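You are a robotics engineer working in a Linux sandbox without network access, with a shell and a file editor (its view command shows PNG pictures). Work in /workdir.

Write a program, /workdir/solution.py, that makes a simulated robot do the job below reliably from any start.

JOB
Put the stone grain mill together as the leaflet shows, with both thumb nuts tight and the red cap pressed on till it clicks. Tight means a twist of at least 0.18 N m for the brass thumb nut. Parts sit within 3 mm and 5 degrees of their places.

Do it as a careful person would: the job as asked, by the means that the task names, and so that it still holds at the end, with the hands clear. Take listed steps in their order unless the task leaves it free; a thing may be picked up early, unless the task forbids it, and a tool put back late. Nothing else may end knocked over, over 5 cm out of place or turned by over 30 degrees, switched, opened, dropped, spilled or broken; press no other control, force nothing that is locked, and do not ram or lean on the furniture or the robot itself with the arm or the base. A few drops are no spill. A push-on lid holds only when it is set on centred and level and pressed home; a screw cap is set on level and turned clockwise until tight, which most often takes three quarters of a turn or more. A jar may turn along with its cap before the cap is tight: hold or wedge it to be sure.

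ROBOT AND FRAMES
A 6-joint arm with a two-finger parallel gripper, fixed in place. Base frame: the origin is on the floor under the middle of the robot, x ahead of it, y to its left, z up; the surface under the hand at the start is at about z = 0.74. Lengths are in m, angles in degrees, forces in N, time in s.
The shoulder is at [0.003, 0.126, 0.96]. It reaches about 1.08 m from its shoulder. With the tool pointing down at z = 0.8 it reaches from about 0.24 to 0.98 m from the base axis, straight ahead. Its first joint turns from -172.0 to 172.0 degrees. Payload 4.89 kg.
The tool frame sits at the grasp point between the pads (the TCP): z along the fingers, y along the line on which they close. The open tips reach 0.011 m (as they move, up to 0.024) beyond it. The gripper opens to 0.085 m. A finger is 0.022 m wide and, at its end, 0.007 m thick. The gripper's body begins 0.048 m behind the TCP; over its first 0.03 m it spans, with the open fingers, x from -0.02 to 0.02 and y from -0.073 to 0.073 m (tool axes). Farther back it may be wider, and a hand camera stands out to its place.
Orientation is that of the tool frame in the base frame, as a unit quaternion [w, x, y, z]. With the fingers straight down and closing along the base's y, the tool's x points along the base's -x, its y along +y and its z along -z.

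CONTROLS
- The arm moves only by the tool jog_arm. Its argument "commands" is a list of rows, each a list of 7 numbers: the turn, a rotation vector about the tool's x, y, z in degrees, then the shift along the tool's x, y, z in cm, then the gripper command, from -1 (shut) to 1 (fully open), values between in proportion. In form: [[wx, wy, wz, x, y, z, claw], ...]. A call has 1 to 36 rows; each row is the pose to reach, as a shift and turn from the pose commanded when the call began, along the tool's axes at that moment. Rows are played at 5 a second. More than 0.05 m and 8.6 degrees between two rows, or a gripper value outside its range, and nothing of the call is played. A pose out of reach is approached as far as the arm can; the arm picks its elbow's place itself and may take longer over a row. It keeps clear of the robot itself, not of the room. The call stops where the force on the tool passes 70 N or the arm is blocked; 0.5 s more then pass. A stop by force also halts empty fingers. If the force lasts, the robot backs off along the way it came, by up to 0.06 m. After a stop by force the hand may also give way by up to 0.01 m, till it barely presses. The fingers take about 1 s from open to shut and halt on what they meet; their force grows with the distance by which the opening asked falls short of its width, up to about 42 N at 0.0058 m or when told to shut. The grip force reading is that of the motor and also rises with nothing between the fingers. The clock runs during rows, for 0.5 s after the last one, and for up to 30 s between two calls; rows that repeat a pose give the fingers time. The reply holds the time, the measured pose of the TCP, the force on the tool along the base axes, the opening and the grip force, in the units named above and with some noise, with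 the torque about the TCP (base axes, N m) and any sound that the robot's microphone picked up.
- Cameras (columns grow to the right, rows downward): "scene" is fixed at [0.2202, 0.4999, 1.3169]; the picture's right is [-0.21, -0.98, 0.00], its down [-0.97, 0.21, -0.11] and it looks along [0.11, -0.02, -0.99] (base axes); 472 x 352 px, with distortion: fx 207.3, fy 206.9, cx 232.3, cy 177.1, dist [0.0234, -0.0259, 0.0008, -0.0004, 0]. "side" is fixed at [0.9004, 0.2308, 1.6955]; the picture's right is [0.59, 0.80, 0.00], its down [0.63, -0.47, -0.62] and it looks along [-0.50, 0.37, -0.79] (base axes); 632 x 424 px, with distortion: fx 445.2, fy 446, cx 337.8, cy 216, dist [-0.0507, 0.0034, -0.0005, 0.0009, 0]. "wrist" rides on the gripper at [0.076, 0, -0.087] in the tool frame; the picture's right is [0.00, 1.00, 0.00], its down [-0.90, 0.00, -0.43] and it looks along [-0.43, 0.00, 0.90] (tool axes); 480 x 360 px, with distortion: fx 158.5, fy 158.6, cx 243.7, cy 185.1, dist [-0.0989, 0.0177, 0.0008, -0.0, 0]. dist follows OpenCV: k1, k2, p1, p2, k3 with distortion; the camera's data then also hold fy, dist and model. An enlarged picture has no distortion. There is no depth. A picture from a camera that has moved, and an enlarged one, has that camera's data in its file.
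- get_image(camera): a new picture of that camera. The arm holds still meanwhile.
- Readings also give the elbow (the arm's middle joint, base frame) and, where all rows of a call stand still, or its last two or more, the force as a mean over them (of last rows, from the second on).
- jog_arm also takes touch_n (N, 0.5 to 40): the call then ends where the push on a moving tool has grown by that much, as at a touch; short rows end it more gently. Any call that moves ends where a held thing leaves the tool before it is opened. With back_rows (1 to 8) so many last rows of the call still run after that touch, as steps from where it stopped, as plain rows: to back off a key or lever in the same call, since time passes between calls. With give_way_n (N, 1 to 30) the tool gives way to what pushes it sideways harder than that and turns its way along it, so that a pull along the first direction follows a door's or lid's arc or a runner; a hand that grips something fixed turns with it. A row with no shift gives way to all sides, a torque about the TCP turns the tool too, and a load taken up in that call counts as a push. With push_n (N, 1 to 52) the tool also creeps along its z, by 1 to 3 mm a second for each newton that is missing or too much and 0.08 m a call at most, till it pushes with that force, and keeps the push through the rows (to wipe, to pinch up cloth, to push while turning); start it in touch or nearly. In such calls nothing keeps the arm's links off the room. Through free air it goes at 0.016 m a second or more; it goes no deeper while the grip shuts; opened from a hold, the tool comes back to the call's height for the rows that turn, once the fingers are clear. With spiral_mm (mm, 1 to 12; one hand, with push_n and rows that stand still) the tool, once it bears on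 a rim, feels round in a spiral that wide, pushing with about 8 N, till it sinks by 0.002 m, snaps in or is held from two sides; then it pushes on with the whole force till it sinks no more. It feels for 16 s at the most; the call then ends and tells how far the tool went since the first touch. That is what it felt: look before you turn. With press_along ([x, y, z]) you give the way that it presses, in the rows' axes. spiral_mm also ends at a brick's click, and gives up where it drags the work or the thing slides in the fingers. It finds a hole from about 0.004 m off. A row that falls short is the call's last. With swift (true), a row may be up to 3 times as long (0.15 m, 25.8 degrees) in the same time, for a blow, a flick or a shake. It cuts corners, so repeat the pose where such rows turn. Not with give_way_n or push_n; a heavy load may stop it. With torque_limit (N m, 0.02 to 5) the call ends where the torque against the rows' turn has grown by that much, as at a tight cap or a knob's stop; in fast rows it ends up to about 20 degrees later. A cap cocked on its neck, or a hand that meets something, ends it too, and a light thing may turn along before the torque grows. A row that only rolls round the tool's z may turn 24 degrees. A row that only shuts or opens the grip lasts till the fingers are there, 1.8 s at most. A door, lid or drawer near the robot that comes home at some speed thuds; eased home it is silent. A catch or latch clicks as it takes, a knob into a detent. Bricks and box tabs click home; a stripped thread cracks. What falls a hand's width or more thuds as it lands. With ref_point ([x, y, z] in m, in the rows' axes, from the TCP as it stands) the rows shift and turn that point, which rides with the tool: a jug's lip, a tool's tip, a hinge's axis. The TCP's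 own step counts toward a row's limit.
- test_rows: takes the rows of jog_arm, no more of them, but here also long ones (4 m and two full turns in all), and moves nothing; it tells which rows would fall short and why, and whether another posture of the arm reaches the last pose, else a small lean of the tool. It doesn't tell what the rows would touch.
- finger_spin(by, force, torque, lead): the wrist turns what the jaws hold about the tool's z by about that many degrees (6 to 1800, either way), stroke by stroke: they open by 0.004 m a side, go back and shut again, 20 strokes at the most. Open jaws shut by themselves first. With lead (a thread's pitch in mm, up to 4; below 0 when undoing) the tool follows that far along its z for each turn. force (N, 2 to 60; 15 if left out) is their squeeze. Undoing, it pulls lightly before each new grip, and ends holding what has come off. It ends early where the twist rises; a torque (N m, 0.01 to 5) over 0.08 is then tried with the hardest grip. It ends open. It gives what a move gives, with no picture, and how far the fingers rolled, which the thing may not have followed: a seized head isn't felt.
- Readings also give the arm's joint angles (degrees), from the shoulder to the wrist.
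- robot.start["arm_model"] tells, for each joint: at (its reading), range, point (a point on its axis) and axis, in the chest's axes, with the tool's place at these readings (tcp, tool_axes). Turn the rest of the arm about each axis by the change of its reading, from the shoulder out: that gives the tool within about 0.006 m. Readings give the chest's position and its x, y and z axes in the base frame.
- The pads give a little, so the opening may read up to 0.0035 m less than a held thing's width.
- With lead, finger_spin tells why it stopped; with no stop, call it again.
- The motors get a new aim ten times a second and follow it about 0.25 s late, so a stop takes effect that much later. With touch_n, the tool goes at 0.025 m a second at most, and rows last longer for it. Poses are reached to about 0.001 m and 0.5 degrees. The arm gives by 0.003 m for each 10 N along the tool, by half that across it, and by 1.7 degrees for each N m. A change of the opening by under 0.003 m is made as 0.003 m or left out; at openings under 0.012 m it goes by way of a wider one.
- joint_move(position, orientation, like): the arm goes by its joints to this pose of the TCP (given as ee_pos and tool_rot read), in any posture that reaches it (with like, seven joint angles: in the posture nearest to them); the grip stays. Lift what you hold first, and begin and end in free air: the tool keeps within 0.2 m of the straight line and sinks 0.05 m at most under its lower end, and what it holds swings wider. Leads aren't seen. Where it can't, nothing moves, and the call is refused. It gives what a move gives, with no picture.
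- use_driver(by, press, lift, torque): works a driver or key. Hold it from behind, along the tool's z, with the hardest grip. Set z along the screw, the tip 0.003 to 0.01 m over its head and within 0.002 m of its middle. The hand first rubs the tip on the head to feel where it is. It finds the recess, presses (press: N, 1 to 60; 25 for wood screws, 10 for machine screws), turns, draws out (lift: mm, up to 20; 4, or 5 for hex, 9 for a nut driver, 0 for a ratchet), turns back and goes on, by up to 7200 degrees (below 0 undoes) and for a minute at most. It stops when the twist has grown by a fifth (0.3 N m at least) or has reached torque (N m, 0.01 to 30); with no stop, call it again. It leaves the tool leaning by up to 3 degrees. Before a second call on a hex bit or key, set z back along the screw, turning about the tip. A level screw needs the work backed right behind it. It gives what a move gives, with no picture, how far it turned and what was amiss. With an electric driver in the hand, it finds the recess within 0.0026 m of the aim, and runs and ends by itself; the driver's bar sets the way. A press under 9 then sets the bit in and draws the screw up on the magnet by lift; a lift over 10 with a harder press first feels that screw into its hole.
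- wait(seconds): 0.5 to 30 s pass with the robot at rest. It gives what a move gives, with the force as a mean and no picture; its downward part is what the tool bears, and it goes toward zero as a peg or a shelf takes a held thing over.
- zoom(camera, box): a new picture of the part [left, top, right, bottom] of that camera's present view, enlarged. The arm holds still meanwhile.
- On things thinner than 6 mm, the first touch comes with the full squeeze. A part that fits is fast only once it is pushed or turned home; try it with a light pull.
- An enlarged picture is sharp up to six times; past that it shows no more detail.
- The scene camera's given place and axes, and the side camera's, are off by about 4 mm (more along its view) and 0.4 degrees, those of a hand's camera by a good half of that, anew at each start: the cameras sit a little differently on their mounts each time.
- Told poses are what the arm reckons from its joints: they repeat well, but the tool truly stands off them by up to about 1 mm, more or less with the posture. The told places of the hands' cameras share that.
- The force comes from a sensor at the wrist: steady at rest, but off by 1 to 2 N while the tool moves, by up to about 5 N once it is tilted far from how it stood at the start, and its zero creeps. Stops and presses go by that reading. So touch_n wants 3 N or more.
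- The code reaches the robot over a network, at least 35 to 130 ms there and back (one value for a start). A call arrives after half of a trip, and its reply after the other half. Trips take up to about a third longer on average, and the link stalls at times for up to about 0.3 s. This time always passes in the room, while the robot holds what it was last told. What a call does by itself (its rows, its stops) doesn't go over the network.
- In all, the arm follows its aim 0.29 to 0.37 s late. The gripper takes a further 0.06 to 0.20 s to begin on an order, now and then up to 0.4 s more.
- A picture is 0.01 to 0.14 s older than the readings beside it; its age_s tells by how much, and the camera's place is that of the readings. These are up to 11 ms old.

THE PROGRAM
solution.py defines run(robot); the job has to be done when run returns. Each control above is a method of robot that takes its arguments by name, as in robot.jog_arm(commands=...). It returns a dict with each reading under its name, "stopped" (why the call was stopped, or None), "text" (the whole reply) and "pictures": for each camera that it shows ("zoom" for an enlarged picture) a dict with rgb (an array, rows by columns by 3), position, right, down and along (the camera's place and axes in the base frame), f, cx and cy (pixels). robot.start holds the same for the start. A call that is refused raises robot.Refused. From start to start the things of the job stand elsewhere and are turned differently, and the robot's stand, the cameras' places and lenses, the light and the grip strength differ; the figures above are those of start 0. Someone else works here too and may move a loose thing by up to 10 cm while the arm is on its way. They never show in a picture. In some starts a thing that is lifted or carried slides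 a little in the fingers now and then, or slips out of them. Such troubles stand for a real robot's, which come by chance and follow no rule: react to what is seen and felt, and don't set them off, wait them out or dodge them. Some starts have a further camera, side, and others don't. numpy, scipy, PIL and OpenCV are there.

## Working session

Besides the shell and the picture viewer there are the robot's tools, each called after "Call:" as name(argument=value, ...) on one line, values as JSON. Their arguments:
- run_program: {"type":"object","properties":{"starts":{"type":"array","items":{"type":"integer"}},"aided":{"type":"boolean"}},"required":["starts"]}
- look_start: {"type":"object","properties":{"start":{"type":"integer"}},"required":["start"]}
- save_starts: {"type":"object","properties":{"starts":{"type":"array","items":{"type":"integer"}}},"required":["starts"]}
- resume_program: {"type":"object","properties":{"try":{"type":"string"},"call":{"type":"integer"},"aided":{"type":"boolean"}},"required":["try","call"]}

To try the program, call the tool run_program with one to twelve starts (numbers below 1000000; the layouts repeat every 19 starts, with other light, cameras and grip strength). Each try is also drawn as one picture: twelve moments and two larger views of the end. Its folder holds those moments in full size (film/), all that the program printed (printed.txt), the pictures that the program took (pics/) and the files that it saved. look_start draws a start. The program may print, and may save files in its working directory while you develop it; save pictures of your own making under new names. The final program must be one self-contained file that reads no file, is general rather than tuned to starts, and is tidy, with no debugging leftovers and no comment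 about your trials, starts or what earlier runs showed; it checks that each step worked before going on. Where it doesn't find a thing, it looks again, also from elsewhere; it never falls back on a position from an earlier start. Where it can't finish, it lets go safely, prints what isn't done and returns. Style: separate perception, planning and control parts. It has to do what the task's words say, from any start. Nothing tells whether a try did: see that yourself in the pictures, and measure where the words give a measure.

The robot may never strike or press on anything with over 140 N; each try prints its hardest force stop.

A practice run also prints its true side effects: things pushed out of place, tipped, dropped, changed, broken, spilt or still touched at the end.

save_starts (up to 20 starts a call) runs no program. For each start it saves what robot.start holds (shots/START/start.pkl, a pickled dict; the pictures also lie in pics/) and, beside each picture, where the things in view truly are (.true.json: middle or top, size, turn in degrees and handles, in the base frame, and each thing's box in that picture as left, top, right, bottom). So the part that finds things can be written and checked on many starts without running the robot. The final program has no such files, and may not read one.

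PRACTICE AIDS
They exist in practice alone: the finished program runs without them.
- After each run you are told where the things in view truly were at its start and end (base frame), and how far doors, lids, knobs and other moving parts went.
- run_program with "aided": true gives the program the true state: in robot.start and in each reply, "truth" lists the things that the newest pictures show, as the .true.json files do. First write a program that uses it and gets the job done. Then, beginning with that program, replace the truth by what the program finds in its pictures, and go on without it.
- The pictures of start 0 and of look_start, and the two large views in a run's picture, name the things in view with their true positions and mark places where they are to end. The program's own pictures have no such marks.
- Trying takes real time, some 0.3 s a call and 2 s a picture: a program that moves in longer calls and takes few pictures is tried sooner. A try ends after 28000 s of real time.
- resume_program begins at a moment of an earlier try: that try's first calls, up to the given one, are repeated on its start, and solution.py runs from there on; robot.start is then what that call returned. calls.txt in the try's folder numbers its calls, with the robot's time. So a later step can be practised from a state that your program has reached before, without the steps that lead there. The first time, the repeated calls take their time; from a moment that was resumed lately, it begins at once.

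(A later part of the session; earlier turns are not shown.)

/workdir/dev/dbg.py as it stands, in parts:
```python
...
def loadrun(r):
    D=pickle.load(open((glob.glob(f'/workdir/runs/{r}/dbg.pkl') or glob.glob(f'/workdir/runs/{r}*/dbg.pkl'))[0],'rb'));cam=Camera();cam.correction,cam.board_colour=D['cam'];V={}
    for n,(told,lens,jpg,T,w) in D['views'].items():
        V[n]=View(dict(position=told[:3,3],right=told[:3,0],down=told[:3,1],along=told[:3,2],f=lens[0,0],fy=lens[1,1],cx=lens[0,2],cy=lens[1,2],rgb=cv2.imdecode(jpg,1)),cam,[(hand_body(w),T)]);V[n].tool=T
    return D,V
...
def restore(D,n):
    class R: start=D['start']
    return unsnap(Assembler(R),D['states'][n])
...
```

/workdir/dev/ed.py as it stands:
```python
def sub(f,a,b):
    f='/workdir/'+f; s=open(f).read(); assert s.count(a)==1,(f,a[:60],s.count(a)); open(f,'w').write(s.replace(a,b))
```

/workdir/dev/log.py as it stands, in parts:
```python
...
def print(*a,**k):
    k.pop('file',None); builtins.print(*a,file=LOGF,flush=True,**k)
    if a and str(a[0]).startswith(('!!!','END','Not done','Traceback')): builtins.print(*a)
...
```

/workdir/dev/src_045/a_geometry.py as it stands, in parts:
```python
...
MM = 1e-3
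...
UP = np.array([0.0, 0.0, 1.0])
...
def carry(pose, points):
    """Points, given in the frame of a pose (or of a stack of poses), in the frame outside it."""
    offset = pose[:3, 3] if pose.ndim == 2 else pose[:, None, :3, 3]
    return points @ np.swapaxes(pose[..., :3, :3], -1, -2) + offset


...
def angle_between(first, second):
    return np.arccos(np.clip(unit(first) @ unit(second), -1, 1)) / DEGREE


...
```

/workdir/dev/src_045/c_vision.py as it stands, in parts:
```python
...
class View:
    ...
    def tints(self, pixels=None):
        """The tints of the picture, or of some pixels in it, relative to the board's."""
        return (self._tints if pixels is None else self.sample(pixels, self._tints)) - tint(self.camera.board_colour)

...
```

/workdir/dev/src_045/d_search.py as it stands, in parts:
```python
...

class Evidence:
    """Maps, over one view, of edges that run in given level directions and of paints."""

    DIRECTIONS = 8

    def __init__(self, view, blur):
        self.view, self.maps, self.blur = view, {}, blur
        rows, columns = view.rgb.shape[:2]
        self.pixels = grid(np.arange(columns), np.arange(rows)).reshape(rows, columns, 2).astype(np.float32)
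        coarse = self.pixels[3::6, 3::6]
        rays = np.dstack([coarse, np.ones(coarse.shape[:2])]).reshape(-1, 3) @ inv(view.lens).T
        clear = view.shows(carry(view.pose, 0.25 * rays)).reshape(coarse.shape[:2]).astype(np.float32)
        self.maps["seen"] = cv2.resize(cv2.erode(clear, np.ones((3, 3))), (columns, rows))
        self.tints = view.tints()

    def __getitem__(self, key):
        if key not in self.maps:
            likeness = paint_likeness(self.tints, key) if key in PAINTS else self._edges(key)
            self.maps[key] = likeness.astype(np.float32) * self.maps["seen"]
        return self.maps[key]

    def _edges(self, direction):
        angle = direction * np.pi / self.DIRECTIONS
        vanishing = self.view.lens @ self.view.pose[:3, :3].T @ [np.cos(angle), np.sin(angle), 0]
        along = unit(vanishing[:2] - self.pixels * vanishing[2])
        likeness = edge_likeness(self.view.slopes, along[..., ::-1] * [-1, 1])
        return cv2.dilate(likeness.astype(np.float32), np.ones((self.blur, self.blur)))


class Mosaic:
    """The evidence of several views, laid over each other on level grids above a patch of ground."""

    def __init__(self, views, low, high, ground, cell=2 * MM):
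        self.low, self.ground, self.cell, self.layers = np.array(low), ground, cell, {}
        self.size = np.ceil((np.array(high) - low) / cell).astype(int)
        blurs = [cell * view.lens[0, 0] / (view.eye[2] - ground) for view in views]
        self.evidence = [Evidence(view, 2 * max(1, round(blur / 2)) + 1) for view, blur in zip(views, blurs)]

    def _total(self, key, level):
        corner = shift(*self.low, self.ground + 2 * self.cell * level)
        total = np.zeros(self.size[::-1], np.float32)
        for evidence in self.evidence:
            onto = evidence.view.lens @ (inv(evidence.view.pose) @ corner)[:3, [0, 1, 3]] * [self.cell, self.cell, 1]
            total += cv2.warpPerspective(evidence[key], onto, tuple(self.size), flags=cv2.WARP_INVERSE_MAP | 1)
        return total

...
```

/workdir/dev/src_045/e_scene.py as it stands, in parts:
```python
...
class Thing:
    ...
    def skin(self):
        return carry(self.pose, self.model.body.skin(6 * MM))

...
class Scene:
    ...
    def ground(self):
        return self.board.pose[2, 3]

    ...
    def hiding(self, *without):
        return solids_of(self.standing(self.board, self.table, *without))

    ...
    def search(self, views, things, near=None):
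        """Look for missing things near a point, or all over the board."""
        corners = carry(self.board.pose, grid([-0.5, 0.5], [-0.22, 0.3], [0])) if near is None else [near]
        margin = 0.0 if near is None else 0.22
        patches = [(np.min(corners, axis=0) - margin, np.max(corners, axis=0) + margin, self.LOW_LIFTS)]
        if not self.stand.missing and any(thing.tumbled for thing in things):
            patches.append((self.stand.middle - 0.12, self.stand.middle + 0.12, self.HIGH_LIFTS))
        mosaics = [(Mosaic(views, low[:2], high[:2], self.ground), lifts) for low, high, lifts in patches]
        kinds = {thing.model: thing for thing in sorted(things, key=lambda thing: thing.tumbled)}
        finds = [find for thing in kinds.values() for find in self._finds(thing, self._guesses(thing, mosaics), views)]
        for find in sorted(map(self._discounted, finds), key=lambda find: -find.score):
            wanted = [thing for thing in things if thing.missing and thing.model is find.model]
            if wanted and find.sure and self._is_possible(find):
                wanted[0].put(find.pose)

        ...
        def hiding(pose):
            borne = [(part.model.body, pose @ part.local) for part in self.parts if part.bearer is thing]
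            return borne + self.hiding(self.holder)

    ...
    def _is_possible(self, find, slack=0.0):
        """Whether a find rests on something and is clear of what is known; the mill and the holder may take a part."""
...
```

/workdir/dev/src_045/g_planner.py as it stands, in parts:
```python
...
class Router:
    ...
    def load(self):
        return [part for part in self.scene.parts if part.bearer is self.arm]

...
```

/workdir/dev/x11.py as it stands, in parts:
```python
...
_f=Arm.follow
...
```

```bash
cd /workdir; sed -n 1,115p src/g_planner.py; sed -n 142,420p src/g_planner.py
```

```text
# ======================================================================================
# Planning: the leaflet's steps, and how to hold each part and get it to its place
# ======================================================================================

class Step(namedtuple("Step", "model x y z entry guide drop", defaults=(STAND, 0))):
    """One step of the leaflet, in mm in the stand's frame: the part and its place, the height at which it first
    meets the mill, the part that guides it there, and how far above its place it has to be let go."""

    @property
    def place(self):
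        return shift(self.x * MM, self.y * MM, self.z * MM)

    @property
    def focus(self):
        """The middle of what has to be seen to line the part up."""
        heights = {DRAWER: 40, BUSH: PLATE, BED: PLATE, SPINDLE: 73, CASING: PLATE, HOPPER: 119, BRIDGE: POST_TOP}
        return np.array([self.x, -70 if self.model is DRAWER else 0, heights.get(self.model, self.entry - 10)]) * MM

    @property
    def radius(self):
        return {DRAWER: 60, BUSH: 40, BED: 60, CASING: 70, HOPPER: 65, BRIDGE: 85}.get(self.model, 25) * MM

    @property
    def way_out(self):
        return np.array([0.0, -1.0, 0.0]) if self.model is DRAWER else UP

    def way_left(self, local):
        """How far a part, at a pose in the stand's frame, still has to go along its way in."""
        return (local - self.place)[:3, 3] @ self.way_out

    def takes(self, local):
        """Whether a part is in its place, or so far along its way in that it can be pushed or screwed home."""
        miss = min((step_between(self.place, pose) for pose in self.model.turned(local, 2)),
                   key=lambda step: norm(step[3:]))
        most = {DRAWER: 80, NUT: 12, CAP: 7}.get(self.model, 0) * MM
        left = np.clip(miss[:3] @ self.way_out, 0, most)
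        # A part that isn't home yet may hang a little; one on the spindle is turned as the spindle is.
        play = 1 + 2 * (left > 5 * MM)
        turned = norm(miss[3:5] if self.guide is SPINDLE else miss[3:])
        return norm(miss[:3] - left * self.way_out) < 3 * MM * play and turned < 5 * DEGREE * play


SPINDLE_TOP = 222
STEPS = (
    Step(DRAWER, 0, -25, 8, PLATE),
    Step(BUSH, 0, 0, 48, PLATE),
    Step(BED, 0, 0, 62, 74),
    Step(SPINDLE, 0, 0, 54, 82, BUSH),
    Step(RING, 0, 0, 74, SPINDLE_TOP, SPINDLE, 9.5),
    Step(RUNNER, 0, 0, 83, SPINDLE_TOP, SPINDLE),
    Step(CASING, 0, 0, 62, SPINDLE_TOP),
    Step(HOPPER, 0, 0, 114, SPINDLE_TOP, CASING),
    *[Step(SLEEVE, x, 0, 122, POST_TOP) for x in POSTS],
    Step(BRIDGE, 0, 0, 172, SPINDLE_TOP),
    *[Step(NUT, x, 0, 184, POST_TOP, STAND, 7.5) for x in POSTS],
    Step(CRANK, 0, 0, 184, SPINDLE_TOP, SPINDLE),
    Step(CAP, 0, 0, 213.5, SPINDLE_TOP, SPINDLE, 2),
)
# How far from home the flour catcher is let go, and how far out its front is level with the stand's.
DRAWER_LET_GO, DRAWER_MOUTH = 37 * MM, 88.2 * MM
DRAWER_CORNER = np.array([34, 43.2, 0]) * MM


def drawer_entry(home):
    """Poses that bring the flour catcher's front into its narrow opening: one lower corner goes in first,
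    is laid on the floor and then against the wall, and the rest is swung in after it."""
    stages = ((-2.5, -6, 2.5, 4.5, 4), (-2.5, 3, 2.5, 4.5, 4), (-2.5, 3, -0.8, 4.5, 4), (-2.5, 4.2, -0.8, 0, 4),
              (1.8, 4.2, -0.5, 0, 4), (1.8, 4.2, -0.5, 0, 0), (0, 10, 0.8, 0, 0), (0, 7, 0.8, 0, 0))
    return [home @ shift(x * MM, y * MM - DRAWER_MOUTH, z * MM) @
            about(DRAWER_CORNER, turn("z", yaw) @ turn("x", pitch)) for x, y, z, pitch, yaw in stages]


class Hold:
    """Where the pads take a part, in mm in its frame: from above and closing along y, but turned by yaw and roll.

    Their corners may reach `depth` below the centre and, for a part that lies on its side, `aside` beside it.
    """

    def __init__(self, x, y, z, width, depth, yaw=0, roll=0, aside=None, cost=0.0):
        self.at = shift(x * MM, y * MM, z * MM) @ turn("z", yaw) @ turn("x", roll)
        self.width, self.depth, self.aside = width * MM, depth * MM, aside and aside * MM
        self.cost = cost + 0.3 * bool(aside)
        self.wide = min(self.width + 13 * MM, OPEN)
        self.loose = min(self.width + 9 * MM, OPEN)

    @property
    def leans(self):
        if self.aside:
            return 35, -35, 45, -45, 55, -55, 70, -70, 85, -85
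        return 0, 8, -8, 16, -16, 25, -25, 32, -38, 40, 48

    def grips(self, lean):
        """The two tool poses, in the part's frame, that take it with a lean about the line of closing."""
        sin, cos = abs(np.sin(lean * DEGREE)), np.cos(lean * DEGREE)
        across = np.linspace(-1, 1, 45) * PAD_HALF_WIDTH
        inset = (self.depth - sin * (PAD_HALF_WIDTH - across)) / cos
        if self.aside:
            inset = np.minimum(inset, (self.aside - cos * (PAD_HALF_WIDTH + across)) / sin)
        best = np.argmax(np.minimum(inset, PAD_HALF_WIDTH - np.abs(across)) - 0.01 * np.abs(across))
        anchor = shift(np.sign(lean) * across[best], 0, inset[best] - tip_reach(self.width))
        return [self.at @ turn("z", yaw) @ turn("y", 180 + lean) @ anchor for yaw in (0, 180)]

    def centred(self, pose, tool):
        """The pose that a part takes as the fingers close on it."""
        return shift(*-carry(inv(tool) @ pose, self.at[:3, 3])[1] * tool[:3, 1]) @ pose


def small_holds(z, width, depth, aside, depth_reversed):
    """Holds across a small round part: for when it stands, lies on its side, or stands on its head."""
    return [Hold(0, 0, z + 0.5, width, depth), Hold(0, 0, z, width, depth, aside=aside),
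            Hold(0, 0, z, width, depth_reversed, roll=180, aside=aside)]




@lru_cache(maxsize=None)
def grips_for(model):
    """(cost, hold, tool pose in the part's frame) for all the ways to take a part, the handiest first."""
    options = []
    for hold in HOLDS[model]:
        sides = (0,) if model.period < 360 and not hold.at[:2, 3].any() else (0, 0.3 * (model is DRAWER))
        options += [(hold.cost + side + max(lean / 100, -lean / 50), hold, grip)
                    for lean in hold.leans for side, grip in zip(sides, hold.grips(lean))
                    if model.body.distance(carry(grip, hand_probes(hold.loose)[0])).min() >= 0]
    return sorted(options, key=lambda option: option[0])


# The poses in which a part may be let go, the moves from there that lead back out into free air,
# the things that the part has to keep off on that way, and the holds that mustn't be used.
Seat = namedtuple("Seat", "poses way avoid barred", defaults=((),))
# A tool pose, its cost, and the loose parts that stand in its way.
Reach = namedtuple("Reach", "cost tool blockers")
# How a part gets to a seat: its pose as the hold sees it, and the tool poses in which it is taken and let go.
Transfer = namedtuple("Transfer", "cost hold pose take give blockers")
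OUT_OF_REACH = Reach(np.inf, None, [])


def upwards(height):
    return [shift(z=z) for z in spaced(0, height, 25 * MM)]


class Planner:
    """Chooses grips and places that the arm can reach and that keep clear of the scene."""

    # How high the hand waits over a part that it is to take, and a part over the mouth of its seat.
    HOVER, STANDOFF = 50 * MM, 18 * MM

    def __init__(self, kinematics, scene, arm):
        self.kinematics, self.scene, self.arm = kinematics, scene, arm
        # The poses through which the stand has yet to be slid.
        self.stand_way = []

    def seat(self, step):
        """The seat for a step; if its guide isn't the stand, right on the axis of the guide's top."""
        place, guide = self.scene.stand.pose @ step.place, self.scene.fitted(step.guide)
        if guide.model is not STAND:
            top = carry(guide.pose, guide.model.height * UP)
            place = shift(*top[:2], place[2, 3]) @ turn("z", heading(place))
        if guide.model is SPINDLE:
            place = place @ turn("z", (heading(guide.pose) - heading(place) + 45) % 90 - 45)
        avoid = self.scene.standing(self.scene.board, *self.scene.mill)
        if step.model is DRAWER:
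            inside = place @ shift(0, -DRAWER_LET_GO, 0.8 * MM)
            way = [inside, *drawer_entry(place)[::2][::-1], inside @ shift(0, -58 * MM, self.HOVER)]
            return Seat([inside], [pose @ inv(inside) for pose in way], avoid)
        rise = (step.entry - step.z - step.drop) * MM + self.STANDOFF
        return Seat(step.model.turned(place @ shift(z=step.drop * MM)), upwards(rise), avoid)

    def _best(self, tools, way, checks):
        """The best of some tool poses. Each check names points on the tool, their margins and things to keep off."""
        tools = np.array([tool for tool in tools if abs(tool[2, 1]) < 0.3 and tool[2, 2] < -0.5])
        if not len(tools):
            return OUT_OF_REACH
        poses = np.array([move @ tools for move in way]).swapaxes(0, 1)
        joints = self.kinematics.solve(poses.reshape(-1, 4, 4)).reshape(len(tools), len(way), 6)
        costs = self.kinematics.strain(joints.reshape(-1, 6)).reshape(len(tools), -1).max(axis=1)
        costs += 0.1 * angle_between(tools[:, :3, 0], self.arm.pose[:3, 0]).clip(0, 45) / 45
        costs += 2 * np.abs(tools[:, 2, 1])
        best = OUT_OF_REACH
        for index in np.argsort(costs + 1e-4 * np.abs(joints[:, 0, 5])):
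            cost, blockers = costs[index], []
            if not cost < best.cost - 0.01:
                break
            links = self.kinematics.chain(joints[index])[1], LINK_RADIUS, self.scene.standing()
            for points, margins, things in [*checks, links]:
                if cost < best.cost - 0.01:
                    points = points if points.ndim == 3 else carry(poses[index], points)
                    gaps = gaps_to(things, points, margins).min(axis=0)
                    blockers += [thing for thing, gap in zip(things, gaps) if gap < 0 and thing not in blockers]
                    cost += 0.3 * np.sum((1 - gaps / AMPLE).clip(0, 1.2) ** 2) + 2 * np.sum(gaps < 0)
                if any(thing.bearer or thing not in self.scene.parts for thing in blockers):
                    cost = np.inf
            if cost < best.cost - 0.01:
                best = Reach(cost, tools[index], blockers)
        return best

    def taking(self, thing, hold, grip):
        others = self.scene.standing(thing)
        return self._best([pose @ grip for pose in thing.model.turned(thing.pose)], upwards(self.HOVER),
                          [(*hand_probes(hold.width), others), (*hand_probes(hold.wide), others)])

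    def giving(self, thing, hold, grip, seat):
        others = self.scene.standing(thing)
        part = carry(inv(grip), thing.model.body.skin(6 * MM)), 2 * MM, [t for t in seat.avoid if t is not thing]
        return self._best([pose @ grip for pose in seat.poses], seat.way,
                          [(*hand_probes(hold.width), others), (*hand_probes(hold.loose), others), part])

    def delivery(self, held, hold, seat):
        """The tool pose that brings a held part, as it now sits, into a seat; None if there is none."""
        reach = self.giving(held, hold, inv(held.local), seat)
        return None if reach.blockers else reach.tool

    def transfer(self, thing, seat):
        """The best way to take a thing so that it can be put in the seat; None if there is none."""
        best, least = None, np.inf
        for penalty, hold, grip in grips_for(thing.model):
            if penalty < least and hold not in seat.barred:
                take = self.taking(thing, hold, grip)
                give = self.giving(thing, hold, grip, seat) if penalty + take.cost < least else OUT_OF_REACH
                if penalty + take.cost + give.cost < least:
                    least = penalty + take.cost + give.cost
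                    best = Transfer(least, hold, take.tool @ inv(grip), take.tool, give.tool,
                                    take.blockers + give.blockers)
        return best

    def pushing(self, step):
        """The tool pose in which the shut fingertips rest against the knob of the flour catcher when it is home."""
        knob = self.scene.stand.pose @ step.place @ shift(0, -62 * MM, 18.5 * MM)
        tools = [knob @ grip for grip in Hold(0, -11, 0, 0, 5, yaw=90).grips(0)]
        start = shift(*-(step.way_left(self.scene.drawer.local) + 6 * MM) * knob[:3, 1])
        others = self.scene.standing(self.scene.drawer)
        return self._best(tools, [SAME, start, shift(z=self.HOVER) @ start], [(*hand_probes(0), others)]).tool

    def over(self, pose, hold, part=None, room=25 * MM):
        """The upright tool pose in which the fingers take a hold on a round part; None if out of reach."""
        tools = [shift(*pose[:3, 3]) @ turn("z", yaw) @ hold.grips(0)[0] for yaw in range(0, 360, 10)]
        return self._best(tools, upwards(room), [(*hand_probes(hold.wide), self.scene.standing(part))]).tool

    def stand_suits(self, pose):
        """Whether, with the stand in that pose, the flour catcher can be slid in and both nuts can be turned."""
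        stand, here = self.scene.stand, self.scene.stand.pose
        stand.put(pose)
        seat = self.seat(STEPS[0])
        drawer = (self.giving(self.scene.drawer, hold, grip, seat).tool for _, hold, grip in grips_for(DRAWER)[:6])
        nuts = (self.over(pose @ step.place, HOLDS[NUT][0], room=50 * MM) for step in STEPS if step.model is NUT)
        suits = any(tool is not None for tool in drawer) and all(tool is not None for tool in nuts)
        stand.put(here)
        return suits

    def _stand_fits(self, way):
        """Whether the stand, on a way, stays on the board and keeps off what can't be moved."""
        scene, board = self.scene, inv(self.scene.board.pose)
        bounds = np.maximum(np.abs(board @ scene.stand.pose)[:2, 3] + MM, BOARD.body.high[:2] - 70 * MM)
        fixed = scene.standing(scene.board, scene.stand, *scene.parts)
        return ((np.abs(board @ way[-1])[:2, 3] < bounds).all()
                and gaps_to(fixed, carry(np.array(way), STAND.body.skin(15 * MM)), 3 * MM).min() >= 0)

    def _stand_seat(self, way):
        """The seat for sliding the stand along a way, if possible by the post that has farther to go, as the stand
        may turn between the fingers; None if it can't be slid there."""
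        stand = self.scene.stand
        holds = sorted(HOLDS[STAND], key=lambda hold: norm(((way[-1] - stand.pose) @ hold.at)[:3, 3]))
        moves, avoid = [pose @ inv(way[-1]) for pose in way[::-1]], self.scene.standing(self.scene.board, stand)
        seats = [Seat(way[-1:], moves, avoid, barred) for barred in (holds[:2], holds[2:])]
        return next((seat for seat in seats if self.transfer(stand, seat)), None)

    def stand_stage(self):
        """The seat for the next stage of the stand's way to the nearest pose that suits it well; or None."""
        here, counts = self.scene.stand.pose, (-10, -7, -5, -3, -2, -1, 0, 1, 2, 3, 5, 7, 10)
        for x, y, yaw in sorted(grid(counts, counts, counts), key=norm):
            goal = here @ shift(14 * MM * x, 14 * MM * y) @ turn("z", 7 * yaw)
            way = straight(here, goal, 15 * MM, 7.5)
            if len(way) > 1 and self._stand_fits(way) and all(map(self.stand_suits, way[-2:])):
                seat = self._stand_seat(way[:3])
                if seat:
                    self.stand_way = way
                    return seat
        return None

    def _in_the_way(self, thing):
        """What a waiting part has to keep off: the other things, and the ways of the stand and the flour catcher."""
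        things = self.scene.standing(self.scene.board, thing) + [Thing(STAND, pose) for pose in self.stand_way]
        if self.scene.drawer.bearer is not self.scene.stand and thing.model is not DRAWER:
            things.append(Thing(CORRIDOR, [self.scene.stand.pose, *self.stand_way][-1]))
        return things

    def free_spots(self, thing):
        """Other places on the board where a part may wait: roomy, not far from it and easy to reach."""
        radius, avoid = thing.model.body.radius, self._in_the_way(thing)
        inside = BOARD.body.high[:2] - 0.6 * radius - 10 * MM
        places = grid(*[spaced(-half, half, 0.02) for half in inside], [0])
        spots = carry(self.scene.board.pose, places)
        room = np.min([body.distance(spots + 10 * MM * UP, 0.2, pose)
                       for body, pose in solids_of(other for other in avoid if other is not self.scene.table)], axis=0)
        # The table ends just beyond the near edge of the board.
        room = np.minimum(room, places[:, 1] + BOARD.body.high[1] + 15 * MM)
        away = norm(spots - thing.middle, axis=1)
        merit = np.minimum(room - radius, 0.05) - 0.03 * away - 0.05 * (away < 0.1)
        merit -= 0.15 * np.abs(norm((spots - self.kinematics.root)[:, :2], axis=1) - 0.58)
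        for _ in range(8):
            spot = spots[np.argmax(merit)]
            merit[norm(spots - spot, axis=1) < 0.05] = -np.inf
            yield spot

    def parkings(self, thing):
        """Seats in which a part may wait: upright ones first, then those in which it lies on its side."""
        model, holder, avoid = thing.model, self.scene.holder, self._in_the_way(thing)
        yaws = [turn("z", yaw) for yaw in range(0, 360, 15)]
        top_heavy = model in (SPINDLE, CRANK)
        if top_heavy and not holder.missing:
            hole = holder.pose @ shift(56.2 * MM * (model is CRANK), 0, 4 * MM)
            # The crank tips over in its hole unless its arm lies along the holder.
            poses = [hole @ yaw for yaw in yaws if model is SPINDLE or abs(yaw[0, 0]) > 0.8]
            yield Seat(poses, upwards(16 * MM + self.STANDOFF),
                       [other for other in avoid if other is not holder])
        upright = [] if top_heavy else [SAME]
        on_side = [pose for rest in model.rests if abs(rest[2, 2]) < 0.1 for pose in model.turned(rest, 90)]
        for rests in (upright, on_side):
            rests = [shift(*-carry(rest, model.body.middle) * [1, 1, 0]) @ rest for rest in rests]
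            for spot in self.free_spots(thing) if rests else ():
                yield Seat([shift(*spot) @ yaw @ rest for yaw in yaws for rest in rests], upwards(25 * MM), avoid)

    def detour(self, thing, goal=None, depth=2):
        """A part and a waiting place for it: the first move that gets a thing out of the way or, if a goal is given,
        to where it can be taken on to that goal. None if there is none."""
        parkings, blockers = list(self.parkings(thing)), []
        for parking in parkings:
            there = self.transfer(thing, parking)
            blockers += there.blockers if there else []
            if not there or there.blockers:
                continue
            if not goal:
                return thing, parking
            lies = parking.poses[0][2, 2] < 0.5
            goals = [goal, parkings[0]] if lies else [goal]
            singles = [parking._replace(poses=[pose]) for pose in parking.poses]
            for seat in singles if lies or thing.model.period else [parking]:
                there = self.transfer(thing, seat)
                if there and not there.blockers and self._leads_on(thing, seat.poses[0], goals):
                    return thing, seat
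        return self.detour(blockers[0], None, depth - 1) if blockers and depth else None

    def _leads_on(self, thing, pose, goals):
        here, thing.local = thing.local, pose
        onward = [self.transfer(thing, goal) for goal in goals]
        thing.local = here
        return any(transfer and (transfer.cost < 3 or transfer.blockers) for transfer in onward)

    def way_clear(self, held):
        """The two shifts that get a held part off what it is in or over: out of the stand's opening, and up."""
        scene, skin, stand = self.scene, held.skin, self.scene.stand.pose
        x, y, z = components(inv(stand), skin) / MM
        inside = y[(np.abs(x) < 36) & (y < 19) & (z < 46)].max(initial=-np.inf) + 74
        if held.model is DRAWER and inside > 0:
            return -inside * MM * stand[:3, 1], self.HOVER * UP
        points = np.vstack([thing.skin for thing in scene.mill])
        below = ((points > skin.min(axis=0)) & (points < skin.max(axis=0)))[:, :2].all(axis=1)
        top = points[below, 2].max(initial=scene.ground)
        return 0 * UP, max(top + self.STANDOFF - skin[:, 2].min(), self.HOVER) * UP


# ======================================================================================
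# Planning: routes through free air, and places to look from
# ======================================================================================

class Router:
    """Finds ways and viewpoints for the hand with what it holds."""

    FLIGHT = 90 * MM

    def __init__(self, kinematics, scene, arm):
        self.kinematics, self.scene, self.arm = kinematics, scene, arm

    @property
    def load(self):
        return [part for part in self.scene.parts if part.bearer is self.arm]

    def probes(self):
        """Points on the hand and its load, in the tool frame, and the margin that each has to keep."""
        points, margins = hand_probes(round(self.arm.width / MM) * MM)
        for part in self.load:
            skin = carry(part.local, part.model.body.skin(8 * MM))
            points, margins = np.vstack([points, skin]), np.r_[margins, np.full(len(skin), MM)]
        return points, margins

    def headroom(self, tool):
        """How high above the board the hand and its load are in a pose."""
        return carry(tool, self.probes()[0])[:, 2].min() - self.scene.ground

    def _gaps(self, poses):
        things, (points, margins) = self.scene.standing(), self.probes()
        links = self.kinematics.chain(self.kinematics.solve(poses))[1]
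```

```bash
cd /workdir; cut -c1-210 runs/046_start215/log.txt | grep -v "^    see\|^    #" | sed -n 18,110p; sed -n 420,560p src/g_planner.py
```

```text
pick ['spindle'] #81 t=193
    in hand  d [-0.44  0.21 -0.03 -0.17 -0.1  -0.24] true-believed [ 0.36  0.07 -0.17] tilt 0/0.2
  held spindle hold 0 w 9.6 lean -0 F [-0.03 -0.02 -1.71]
place ['spindle'] #94 t=215
!!! FORCED DROP spindle [-16.51 167.32  99.67]
Trying again: forced.
!!! SETBACK forced #95
do ['spindle'] #97 t=222
find_missing ['spindle'] #97
   spindle found [380.79 679.98  -6.23] yaw 124.5 tilt 91.2 cpu 55 [([0.381, 0.68, 0.746], 91)]
pick ['spindle'] #111 t=279
    in hand  d [ 2.96  0.03 -1.07 -0.86  1.77 -0.39] true-believed [ 1.47 -0.65  1.92] tilt 91/92.8
  held spindle hold 3 w 9.6 lean 36 F [-1.49  0.09 -0.69]
place ['spindle'] #125 t=313
    review stand e0.60 p0.80 s0.92
    in hand  d [-0.05  0.05  0.08  0.27  0.21 -0.02] true-believed [ 2.27 -0.58  1.68] tilt 2/0.4
  trim err [ 0.38 -0.4   0.31] [-0.55  0.09 -0.01]
    in hand  d [ 0.17  0.    0.08  0.53 -0.65 -0.  ] true-believed [1.68 0.   0.97] tilt 3/0.9
Trying again: the spindle doesn't go down to its place.
!!! SETBACK the spindle doesn't go down to its place #177
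do ['spindle'] #178 t=398
place ['spindle'] #183 t=402
    review stand e0.60 p0.81 s0.93
    in hand  d [-0.01 -0.    0.06  0.54  0.28  0.05] true-believed [ 1.51 -0.77  1.55] tilt 2/0.4
  trim err [-0.15  0.08  0.18] [-0.1   0.55  0.03]
    in hand  d [ 0.08  0.04  0.07 -0.1  -0.36  0.21] true-believed [ 1.5  -0.02  0.5 ] tilt 2/0.3
Trying again: the spindle doesn't go down to its place.
!!! SETBACK the spindle doesn't go down to its place #232
do ['spindle'] #233 t=476
put_away [] #233 t=476
set_down [] #233 t=476
    in hand  d [-0.03 -0.04  0.09  0.01  0.38  0.05] true-believed [ 1.45 -0.15  1.28] tilt 1/0.7
  trim err [ 0.32 -0.48  0.57] [-0.05  0.17  0.08]
    in hand  d [ 0.03  0.01  0.09 -0.05 -0.    0.03] true-believed [1.78 0.24 0.89] tilt 2/0.2
Trying again: the spindle doesn't go down to its place.
!!! SETBACK the spindle doesn't go down to its place #289
do ['spindle'] #290 t=559
put_away [] #290 t=559
set_down [] #290 t=559
    in hand  d [ 0.04  0.    0.09  0.07  0.32 -0.15] true-believed [ 1.96 -0.16  0.63] tilt 2/0.4
  trim err [-0.18 -0.05 -0.34] [-0.07 -0.01  0.07]
    in hand  d [ 0.08 -0.03  0.07 -0.15 -0.08  0.01] true-believed [1.37 0.1  0.72] tilt 2/0.2
  LOWER spindle gap 1.1 in stand [-98.26 354.16   5.66] yaw -95.3 tilt 0.5 F [-0.1 -1.   1.3]
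pick ['spindle'] #344 t=639
    in hand  d [-0.59  0.15  0.15 -0.22  0.22 -0.02] true-believed [ 0.17 -0.3   0.49] tilt 0/0.3
  held spindle hold 0 w 9.6 lean -1 F [-0.57 -0.72 -1.21]
place ['spindle'] #359 t=664
    review stand e0.57 p0.84 s0.57
    in hand  d [-0.14 -0.01  0.18  0.08  0.1   0.29] true-believed [-0.17 -0.4  -0.29] tilt 0/0.3
  trim err [-0.26  0.56 -0.27] [0.19 0.18 0.17]
  LOWER spindle gap 0.6 in stand [-0.81  0.14 54.63] yaw -0.2 tilt 0.3 F [-0.66 -0.76  4.36]
inspect ['spindle'] #370 t=684
  INSPECT spindle [-0.06  0.26 -0.95  0.06 -0.04  0.23]
  TRUE steel spindle [ -0.9  -0.4 138. ] foot 54 yaw -90.0 tilt 0 | stand [0.553, 0.512, 0.851] 65.0
END real 787 s, cpu 120, sim 690 s, calls 376
        links = self.kinematics.chain(self.kinematics.solve(poses))[1]
        return np.minimum(gaps_to(things, carry(poses, points), margins), gaps_to(things, links, LINK_RADIUS))

    def has_room(self, opening):
        """Whether the empty fingers touch nothing as they go to an opening."""
        widths = [*np.round(spaced(self.arm.width, opening, 10 * MM)[1:-1], 2), opening]
        return all(gaps_to(self.scene.standing(), carry(self.arm.pose[None], points), margins).min() > 2 * MM
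                   for points, margins in map(hand_probes, widths))

    def reachable(self, poses):
        return np.isfinite(self.kinematics.strain(self.kinematics.solve(poses)))

    def within_reach(self, offset):
        """As much of a shift from the tool's pose as the arm can make."""
        shares = np.linspace(1, 0, 11)
        reached = self.reachable([shift(*share * offset) @ self.arm.pose for share in shares])
        return offset * (shares[np.argmax(reached)] if reached.any() else 0.3)

    def _is_clear(self, rows, needed):
        """Whether rows keep their distance from everything and, from the first that is well in reach on, stay so."""
        reached = self.reachable(rows)
        if not (reached[np.argmax(reached):].all() and (self._gaps(np.array(rows)) > needed).all()):
            return False
        between = [pose for pair in zip(rows, rows[1:]) for pose in straight(*pair, 9 * MM, 3)[:-1]]
        return not between or (self._gaps(np.array(between)) > needed).all()

    def _way_up(self, pose, level, needed):
        """Rows from a pose up to a level: straight up if that is clear and in reach, else slanted; or None."""
        rise, inwards = level - self.headroom(pose), unit((self.kinematics.root - pose[:3, 3]) * [1, 1, 0])
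        if rise <= 0:
            return [pose]
        for aside in [0 * UP, *[carry(turn("z", yaw), 0.06 * inwards) for yaw in range(0, 360, 45)]]:
            tops = np.array([shift(*rise * UP + aside + pull * inwards) @ pose
                             for pull in sorted(spaced(-0.3, 0.3, 0.015), key=abs)])
            for top in tops[self.reachable(tops)][:1]:
                rows = [pose, *self.kinematics.sweep(pose, top)]
                if self._is_clear(rows, needed):
                    return rows
        return None

    def route(self, goal):
        """Rows that lead the tool clear of everything to above the goal, and rows that lead down to it; or None."""
        start = self.arm.pose
        ends = np.array([start, goal])
        if np.isnan(self.kinematics.solve(ends)).any():
            return None
        near = norm((start - goal)[:2, 3]) < 0.12 and angle_between(start[:3, 0], goal[:3, 0]) < 30
        levels = [-1, max(map(self.headroom, ends))] * bool(near) + list(self.FLIGHT + 0.04 * np.arange(8))
        for clearance in (AMPLE, 4 * MM):
            needed = np.minimum(self._gaps(ends).min(axis=0), clearance) - 2 * MM
            for level in levels:
                up = self._way_up(start, level, needed)
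                down = up and self._way_up(goal, level, needed)
                across = down and self.kinematics.sweep(up[-1], down[-1])
                if across and self._is_clear([up[-1], *across], needed.clip(0)):
                    return up[1:] + up[1:][-1:] + across, down[-2::-1]
        return None

    def over_spot(self, held, spots):
        """A tool pose in which a part hangs over one of some spots, however it sits in the fingers; or None."""
        tools = (shift(*spot + (held.model.body.radius + 30 * MM) * UP) @ turn("z", yaw) @ shift(*-held.middle) @
                 self.arm.pose for spot in spots for yaw in (0, 45, -45, 90, -90, 180))
        return next((tool for tool in tools if self._is_clear([tool], 5 * MM)), None)

    def viewpoint(self, target, height, way, down):
        """A tool pose from whose camera the target lies along about that way, with `down` down in the picture."""
        outwards = unit((target - self.kinematics.root) * [1, 1, 0])
        height += max(self.probes()[0][:, 2].max() - 50 * MM, 0)
        for pull in (0, 0.15, 0.3, 0.5, 0.75, 1.1):
            z = unit(way + pull * outwards)
            y = unit(np.cross(down, z))
            for roll in (0, 20, -20, 45, -45, 90, -90):
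                pose = np.eye(4)
                pose[:3, :3] = np.c_[np.cross(y, z), y, z]
                pose = pose @ turn("z", roll) @ turn("y", 9)
                pose[:3, 3] = target + z * height / z[2] - pose[:3, :3] @ CAMERA_IN_HAND
                if self._is_clear([pose], 5 * MM):
                    return pose
        return None

    def outlooks(self, tool, thing, focus, radius):
        """Up to two poses near a tool pose, turned like it and apart from each other, that show a thing's focus."""
        offsets = np.array([[reach * np.cos(angle), reach * np.sin(angle), rise] for rise in (0.005, 0.04, 0.09, 0.17)
                            for reach, count in ((0, 1), (0.025, 8), (0.055, 8), (0.095, 8), (0.15, 8))
                            for angle in np.linspace(0, 2 * np.pi, count, endpoint=False)])
        poses = np.array([shift(*offset) @ tool for offset in offsets])
        usable = self.reachable(poses)
        if usable.any():
            usable[usable] = self._gaps(poses[usable]).min(axis=1) > 3 * MM
        points = carry(thing.pose, np.vstack([edge[0] for edge in thing.model.edges]))
        points = points[norm(points - focus, axis=1) < radius][::2]
        merit = np.full(len(poses), -np.inf)
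        for index in np.flatnonzero(usable):
            eye, along = (poses[index] @ LENS)[:3, [3, 2]].T
            bodies = [(hand_body(self.arm.width), poses[index]), *self.scene.hiding(self.scene.holder),
                      *[(part.model.body, poses[index] @ part.local) for part in self.load]]
            hidden = np.any([body.hides(carry(inv(at), points), carry(inv(at), eye)) for body, at in bodies], axis=0)
            aside = angle_between(focus - eye, along)
            merit[index] = 1 - hidden.mean() - 1.5 * norm(offsets[index]) - max(aside - 36, 0) / 20
        best = np.argmax(merit)
        sight = unit(focus - carry(poses[best], CAMERA_IN_HAND))
        second = merit + 6 * np.minimum(norm(np.cross(offsets - offsets[best], sight), axis=1), 0.045)
        return [poses[index] for index in dict.fromkeys((np.argmax(second), best)) if usable[index]]
```

```bash
cd /workdir; cut -c1-170 runs/046_start219/log.txt | grep -v "^    see\|^    #\|trim\|review\|in hand" | sed -n 14,130p
```

```text
  LOWER bronze bush gap -0.7 in stand [ 0.66 -0.11 47.3 ] yaw 139.9 tilt 0.3 F [0.25 0.08 2.16]
inspect ['bronze bush'] #107 t=258
  INSPECT bronze bush [ 0.1   0.02 -0.67  0.08 -0.09 -0.26]
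  TRUE bronze bush [ 1.  0. 61.] foot 48 yaw 170.0 tilt 0 | stand [0.49, 0.707, 0.851] -1.0
do ['spindle'] #112 t=262
pick ['spindle'] #118 t=269
  held spindle hold 0 w 10.1 lean -0 F [-0.31 -0.11 -1.54]
place ['spindle'] #131 t=291
!!! FORCED DROP spindle [-114.58   39.19  131.4 ]
Trying again: forced.
!!! SETBACK forced #132
do ['spindle'] #134 t=298
find_missing ['spindle'] #134
   spindle found [334.88 813.7    4.77] yaw -125.4 tilt 92.0 cpu 58 [([0.334, 0.813, 0.757], 92)]
pick ['crank'] #142 t=319
  held crank hold 1 w 25.6 lean 35 F [ 0.14  0.   -2.28]
set_down [] #158 t=380
  LOWER crank gap -0.7 in stand [-296.15   57.31    4.33] yaw 16.4 tilt 0.6 F [0.38 0.4  0.5 ]
pick ['crank'] #172 t=399
  held crank hold 1 w 25.6 lean 35 F [ 0.01  0.47 -2.29]
set_down [] #184 t=420
  LOWER crank gap -0.9 in stand [-295.98   56.85    4.08] yaw 16.1 tilt 0.4 F [0.39 0.9  0.95]
pick ['crank'] #195 t=434
  held crank hold 1 w 25.6 lean 35 F [ 0.49  0.6  -2.67]
set_down [] #207 t=455
  LOWER crank gap -0.7 in stand [-296.33   57.4     4.37] yaw 15.8 tilt 0.4 F [0.6  0.45 0.79]
pick ['crank'] #219 t=471
  held crank hold 1 w 25.6 lean 35 F [-0.16  0.48 -2.69]
set_down [] #231 t=492
  LOWER crank gap -1.0 in stand [-296.58   56.44    4.05] yaw 16.4 tilt 0.1 F [0.82 0.63 0.88]
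pick ['crank'] #243 t=508
  held crank hold 1 w 25.6 lean 35 F [ 0.28  0.32 -2.8 ]
set_down [] #258 t=533
  LOWER crank gap -0.8 in stand [-297.1    56.41    4.4 ] yaw 16.5 tilt 0.2 F [ 0.64  0.01 -0.32]
pick ['crank'] #271 t=550
  held crank hold 1 w 25.6 lean 35 F [ 0.04  0.37 -2.53]
set_down [] #284 t=573
  LOWER crank gap -1.1 in stand [-297.15   57.53    4.29] yaw 16.2 tilt 0.3 F [0.25 0.29 0.04]
pick ['crank'] #298 t=592
  held crank hold 1 w 25.6 lean 35 F [ 0.16  0.46 -2.74]
set_down [] #313 t=617
  LOWER crank gap -0.6 in stand [-297.45   56.29    4.52] yaw 16.2 tilt 0.4 F [ 0.31  0.14 -0.02]
pick ['crank'] #327 t=635
  held crank hold 1 w 25.6 lean 35 F [-0.07  0.39 -2.61]
set_down [] #342 t=660
  LOWER crank gap -0.3 in stand [-298.06   56.07    4.67] yaw 16.2 tilt 0.3 F [0.8  1.08 1.8 ]
Trying again: no way is found to bring the spindle to its place.
!!! SETBACK no way is found to bring the spindle to its place #356
do ['spindle'] #357 t=681
pick ['crank'] #357 t=681
  held crank hold 1 w 25.6 lean 35 F [ 0.3   0.36 -2.77]
set_down [] #372 t=706
  LOWER crank gap -0.9 in stand [-300.73   56.57    4.8 ] yaw 15.6 tilt 3.4 F [0.49 0.32 1.29]
pick ['crank'] #409 t=759
  held crank hold 1 w 25.6 lean 34 F [ 0.38  0.5  -2.69]
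set_down [] #424 t=783
  LOWER crank gap -1.3 in stand [-299.49   56.1     3.84] yaw 16.1 tilt 0.1 F [ 0.59  0.82 -0.46]
pick ['crank'] #438 t=802
  held crank hold 1 w 25.6 lean 35 F [ 0.44  0.5  -2.98]
set_down [] #453 t=826
  LOWER crank gap -0.6 in stand [-300.3    56.62    4.32] yaw 16.2 tilt 0.2 F [ 0.33  1.04 -0.16]
pick ['crank'] #467 t=845
  held crank hold 1 w 25.6 lean 35 F [ 0.46  0.47 -2.57]
set_down [] #479 t=866
  LOWER crank gap -0.9 in stand [-300.38   55.58    4.39] yaw 16.2 tilt 0.3 F [0.05 0.4  0.21]
pick ['crank'] #496 t=888
  held crank hold 1 w 25.6 lean 35 F [ 0.72  0.67 -2.73]
set_down [] #511 t=912
  LOWER crank gap 1.7 in stand [-303.11   54.2     6.25] yaw 17.3 tilt 2.4 F [ 1.3  0.3 -0.8]
pick ['crank'] #567 t=993
  held crank hold 1 w 25.6 lean 35 F [ 0.97  0.42 -2.52]
set_down [] #581 t=1016
  LOWER crank gap -0.7 in stand [-302.05   52.01    3.76] yaw 17.4 tilt 0.3 F [1.18 1.35 1.58]
pick ['crank'] #595 t=1035
  held crank hold 1 w 25.6 lean 35 F [ 0.98  0.93 -2.63]
set_down [] #608 t=1057
  LOWER crank gap -0.9 in stand [-302.99   52.5     3.91] yaw 17.3 tilt 0.4 F [1.39 0.41 1.16]
pick ['crank'] #622 t=1076
  held crank hold 1 w 25.6 lean 35 F [ 0.92  0.59 -2.29]
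set_down [] #637 t=1101
  LOWER crank gap -1.1 in stand [-302.84   52.1     4.1 ] yaw 17.6 tilt 0.5 F [0.8  0.66 0.79]
Trying again: no way is found to bring the spindle to its place.
!!! SETBACK no way is found to bring the spindle to its place #651
do ['spindle'] #652 t=1121
pick ['crank'] #652 t=1121
  held crank hold 1 w 25.6 lean 35 F [ 0.81  0.27 -2.88]
set_down [] #667 t=1146
  LOWER crank gap 1.4 in stand [-303.75   52.12    6.52] yaw 14.0 tilt 7.4 F [ 1.   0.3 -1.5]
pick ['crank'] #715 t=1214
  held crank hold 1 w 25.6 lean 29 F [ 0.51  0.48 -2.48]
set_down [] #728 t=1235
  LOWER crank gap -0.3 in stand [-303.92   53.09    4.75] yaw 17.1 tilt 0.6 F [1.15 0.48 2.23]
pick ['crank'] #742 t=1254
  held crank hold 1 w 25.6 lean 35 F [ 0.69  0.67 -2.33]
set_down [] #757 t=1279
  LOWER crank gap -0.6 in stand [-304.26   53.03    4.2 ] yaw 16.9 tilt 0.6 F [1.12 1.14 1.09]
pick ['spindle'] #778 t=1311
  held spindle hold 4 w 10.1 lean -37 F [-1.44 -0.3  -0.57]
place ['spindle'] #793 t=1342
  LOWER spindle gap 1.2 in stand [ 0.08 -0.4  55.17] yaw -90.0 tilt 0.3 F [0.3 0.1 0.2]
inspect ['spindle'] #803 t=1365
  INSPECT spindle [ 0.02  0.46 -0.01  0.04  0.11  0.51]
  TRUE steel spindle [  1.   0. 138.] foot 54 yaw -90.0 tilt 0 | stand [0.49, 0.707, 0.851] -1.0
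END real 1256 s, cpu 188, sim 1378 s, calls 810
```

```bash
cd /workdir; cat > /tmp/e1.py <<'E'
exec(open('/workdir/dev/ed.py').read())
sub('src/d_search.py','''    """Maps, over one view, of edges that run in given level directions and of paints."""

    DIRECTIONS = 8

    def __init__(self, view, blur):''','''    """Maps, over one view, of edges that run in given level directions, of paints, and of the height of what is known."""

    DIRECTIONS = 8

    def __init__(self, view, blur, known):''')
sub('src/d_search.py','''        self.tints = view.tints()

''','''        self.tints, self.heights = view.tints(), heights_in(view, known)

''')
sub('src/d_search.py','''class Evidence:''','''def heights_in(view, solids):
    """For each pixel of a view, the height of the topmost of some (body, pose) pairs that it shows; else 0."""
    heights = np.zeros(view.rgb.shape[:2], np.float32)
    for body, pose in solids:
        points = carry(pose, body.skin(3 * MM))
        pixels = np.round(view.pixels(points)).astype(int)
        inside = ((pixels >= 0) & (pixels < heights.shape[::-1])).all(axis=1)
        np.maximum.at(heights, tuple(pixels[inside].T[::-1]), points[inside, 2])
    return cv2.morphologyEx(heights, cv2.MORPH_CLOSE, np.ones((7, 7)))


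class Evidence:''')
sub('src/d_search.py','''    """The evidence of several views, laid over each other on level grids above a patch of ground."""

    def __init__(self, views, low, high, ground, cell=2 * MM):''','''    """The evidence of several views, laid over each other on level grids above a patch of ground.

    What lies under or behind one of the known (body, pose) pairs counts as unseen.
    """

    def __init__(self, views, low, high, ground, cell=2 * MM, known=()):''')
sub('src/d_search.py','''Evidence(view, 2 * max(1, round(blur / 2)) + 1) for view, blur in zip(views, blurs)]''','''Evidence(view, 2 * max(1, round(blur / 2)) + 1, known) for view, blur in zip(views, blurs)]''')
sub('src/d_search.py','''            total += cv2.warpPerspective(evidence[key], onto, tuple(self.size), flags=cv2.WARP_INVERSE_MAP | 1)''','''            uncovered = evidence[key] * (evidence.heights < corner[2, 3] + 2 * MM)
            total += cv2.warpPerspective(uncovered, onto, tuple(self.size), flags=cv2.WARP_INVERSE_MAP | 1)''')
sub('src/e_scene.py','''        mosaics = [(Mosaic(views, low[:2], high[:2], self.ground), lifts) for low, high, lifts in patches]''','''        known = self.hiding() if any(thing.tumbled for thing in things) else ()
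        mosaics = [(Mosaic(views, low[:2], high[:2], self.ground, known=known), lifts) for low, high, lifts in patches]''')
E
python3 /tmp/e1.py; cat > dev/bench2.py <<'E'
import sys
exec(open('/workdir/dev/bench.py').read().split("\nif __name__")[0])
k,K,tag=int(sys.argv[1]),int(sys.argv[2]),sys.argv[3]
B=pickle.load(open('/workdir/dev/bench.pkl','rb'));OUT=[]
cv2.setNumThreads(1)
for i,(c,P,tilt,ns) in enumerate(B):
    if i%K!=k or len(sys.argv)>4 and str(i) not in sys.argv[4:]: continue
    D,V=loadrun(c['run']);A=restore(D,c['n']);S=A.scene;vs=[V[n] for n in ns]
    th=[t for t in S.missing if t.model.name==c['name']][0];last=th.middle*[1,1,0]+S.ground*UP
    F=[];_f=S._finds
    def f(*a):
        r=_f(*a);F.extend(r);return r
    S._finds=f
    t0=time.process_time();S.search(vs,[th],last);dt=time.process_time()-t0
    res='MISS' if th.missing else 'ok' if norm(th.middle-P)<.01 else 'FALSE'
    tl=0 if th.missing else angle_between(th.pose[:3,2],UP)
    th.missing=True
    R=[(f.pose,f.edges,f.paint,f.shown,S._is_possible(f),norm(carry(f.pose,f.model.body.middle)-P)) for f in F if f.score>.3]
    sc=lambda r:np.nan_to_num(r[1])+.3*r[2]
    g=max([r for r in R if r[5]<.008],key=sc,default=None);b=max([r for r in R if r[5]>.02 and r[4] and r[3]>.2],key=sc,default=None)
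    s=lambda r:'-' if r is None else f"e{r[1]:.2f} p{r[2]:.2f} s{r[3]:.2f} {'' if r[4] else 'IMPOSSIBLE'}"
    print(i,c['run'],c['name'],tilt,res,'%.0f'%tl,'| true',s(g),'| false',s(b),'' if b is None else (carry(inv(S.board.pose)@b[0],th.model.body.middle)*1e3).round(),'%.0fs'%dt,flush=True)
    OUT.append((i,R))
pickle.dump(OUT,open(f'/tmp/bench_{tag}_{k}.pkl','wb'))
E
export OMP_NUM_THREADS=1 OPENBLAS_NUM_THREADS=1; (python3 dev/bench2.py 0 2 a > /tmp/b0.txt 2>&1 &  python3 dev/bench2.py 1 2 a > /tmp/b1.txt 2>&1; wait); sort -n /tmp/b0.txt /tmp/b1.txt
```

```text
Still running in the background as job /tmp/bash_jobs.1000/aafdd0e87f79 (pid 16729).
```

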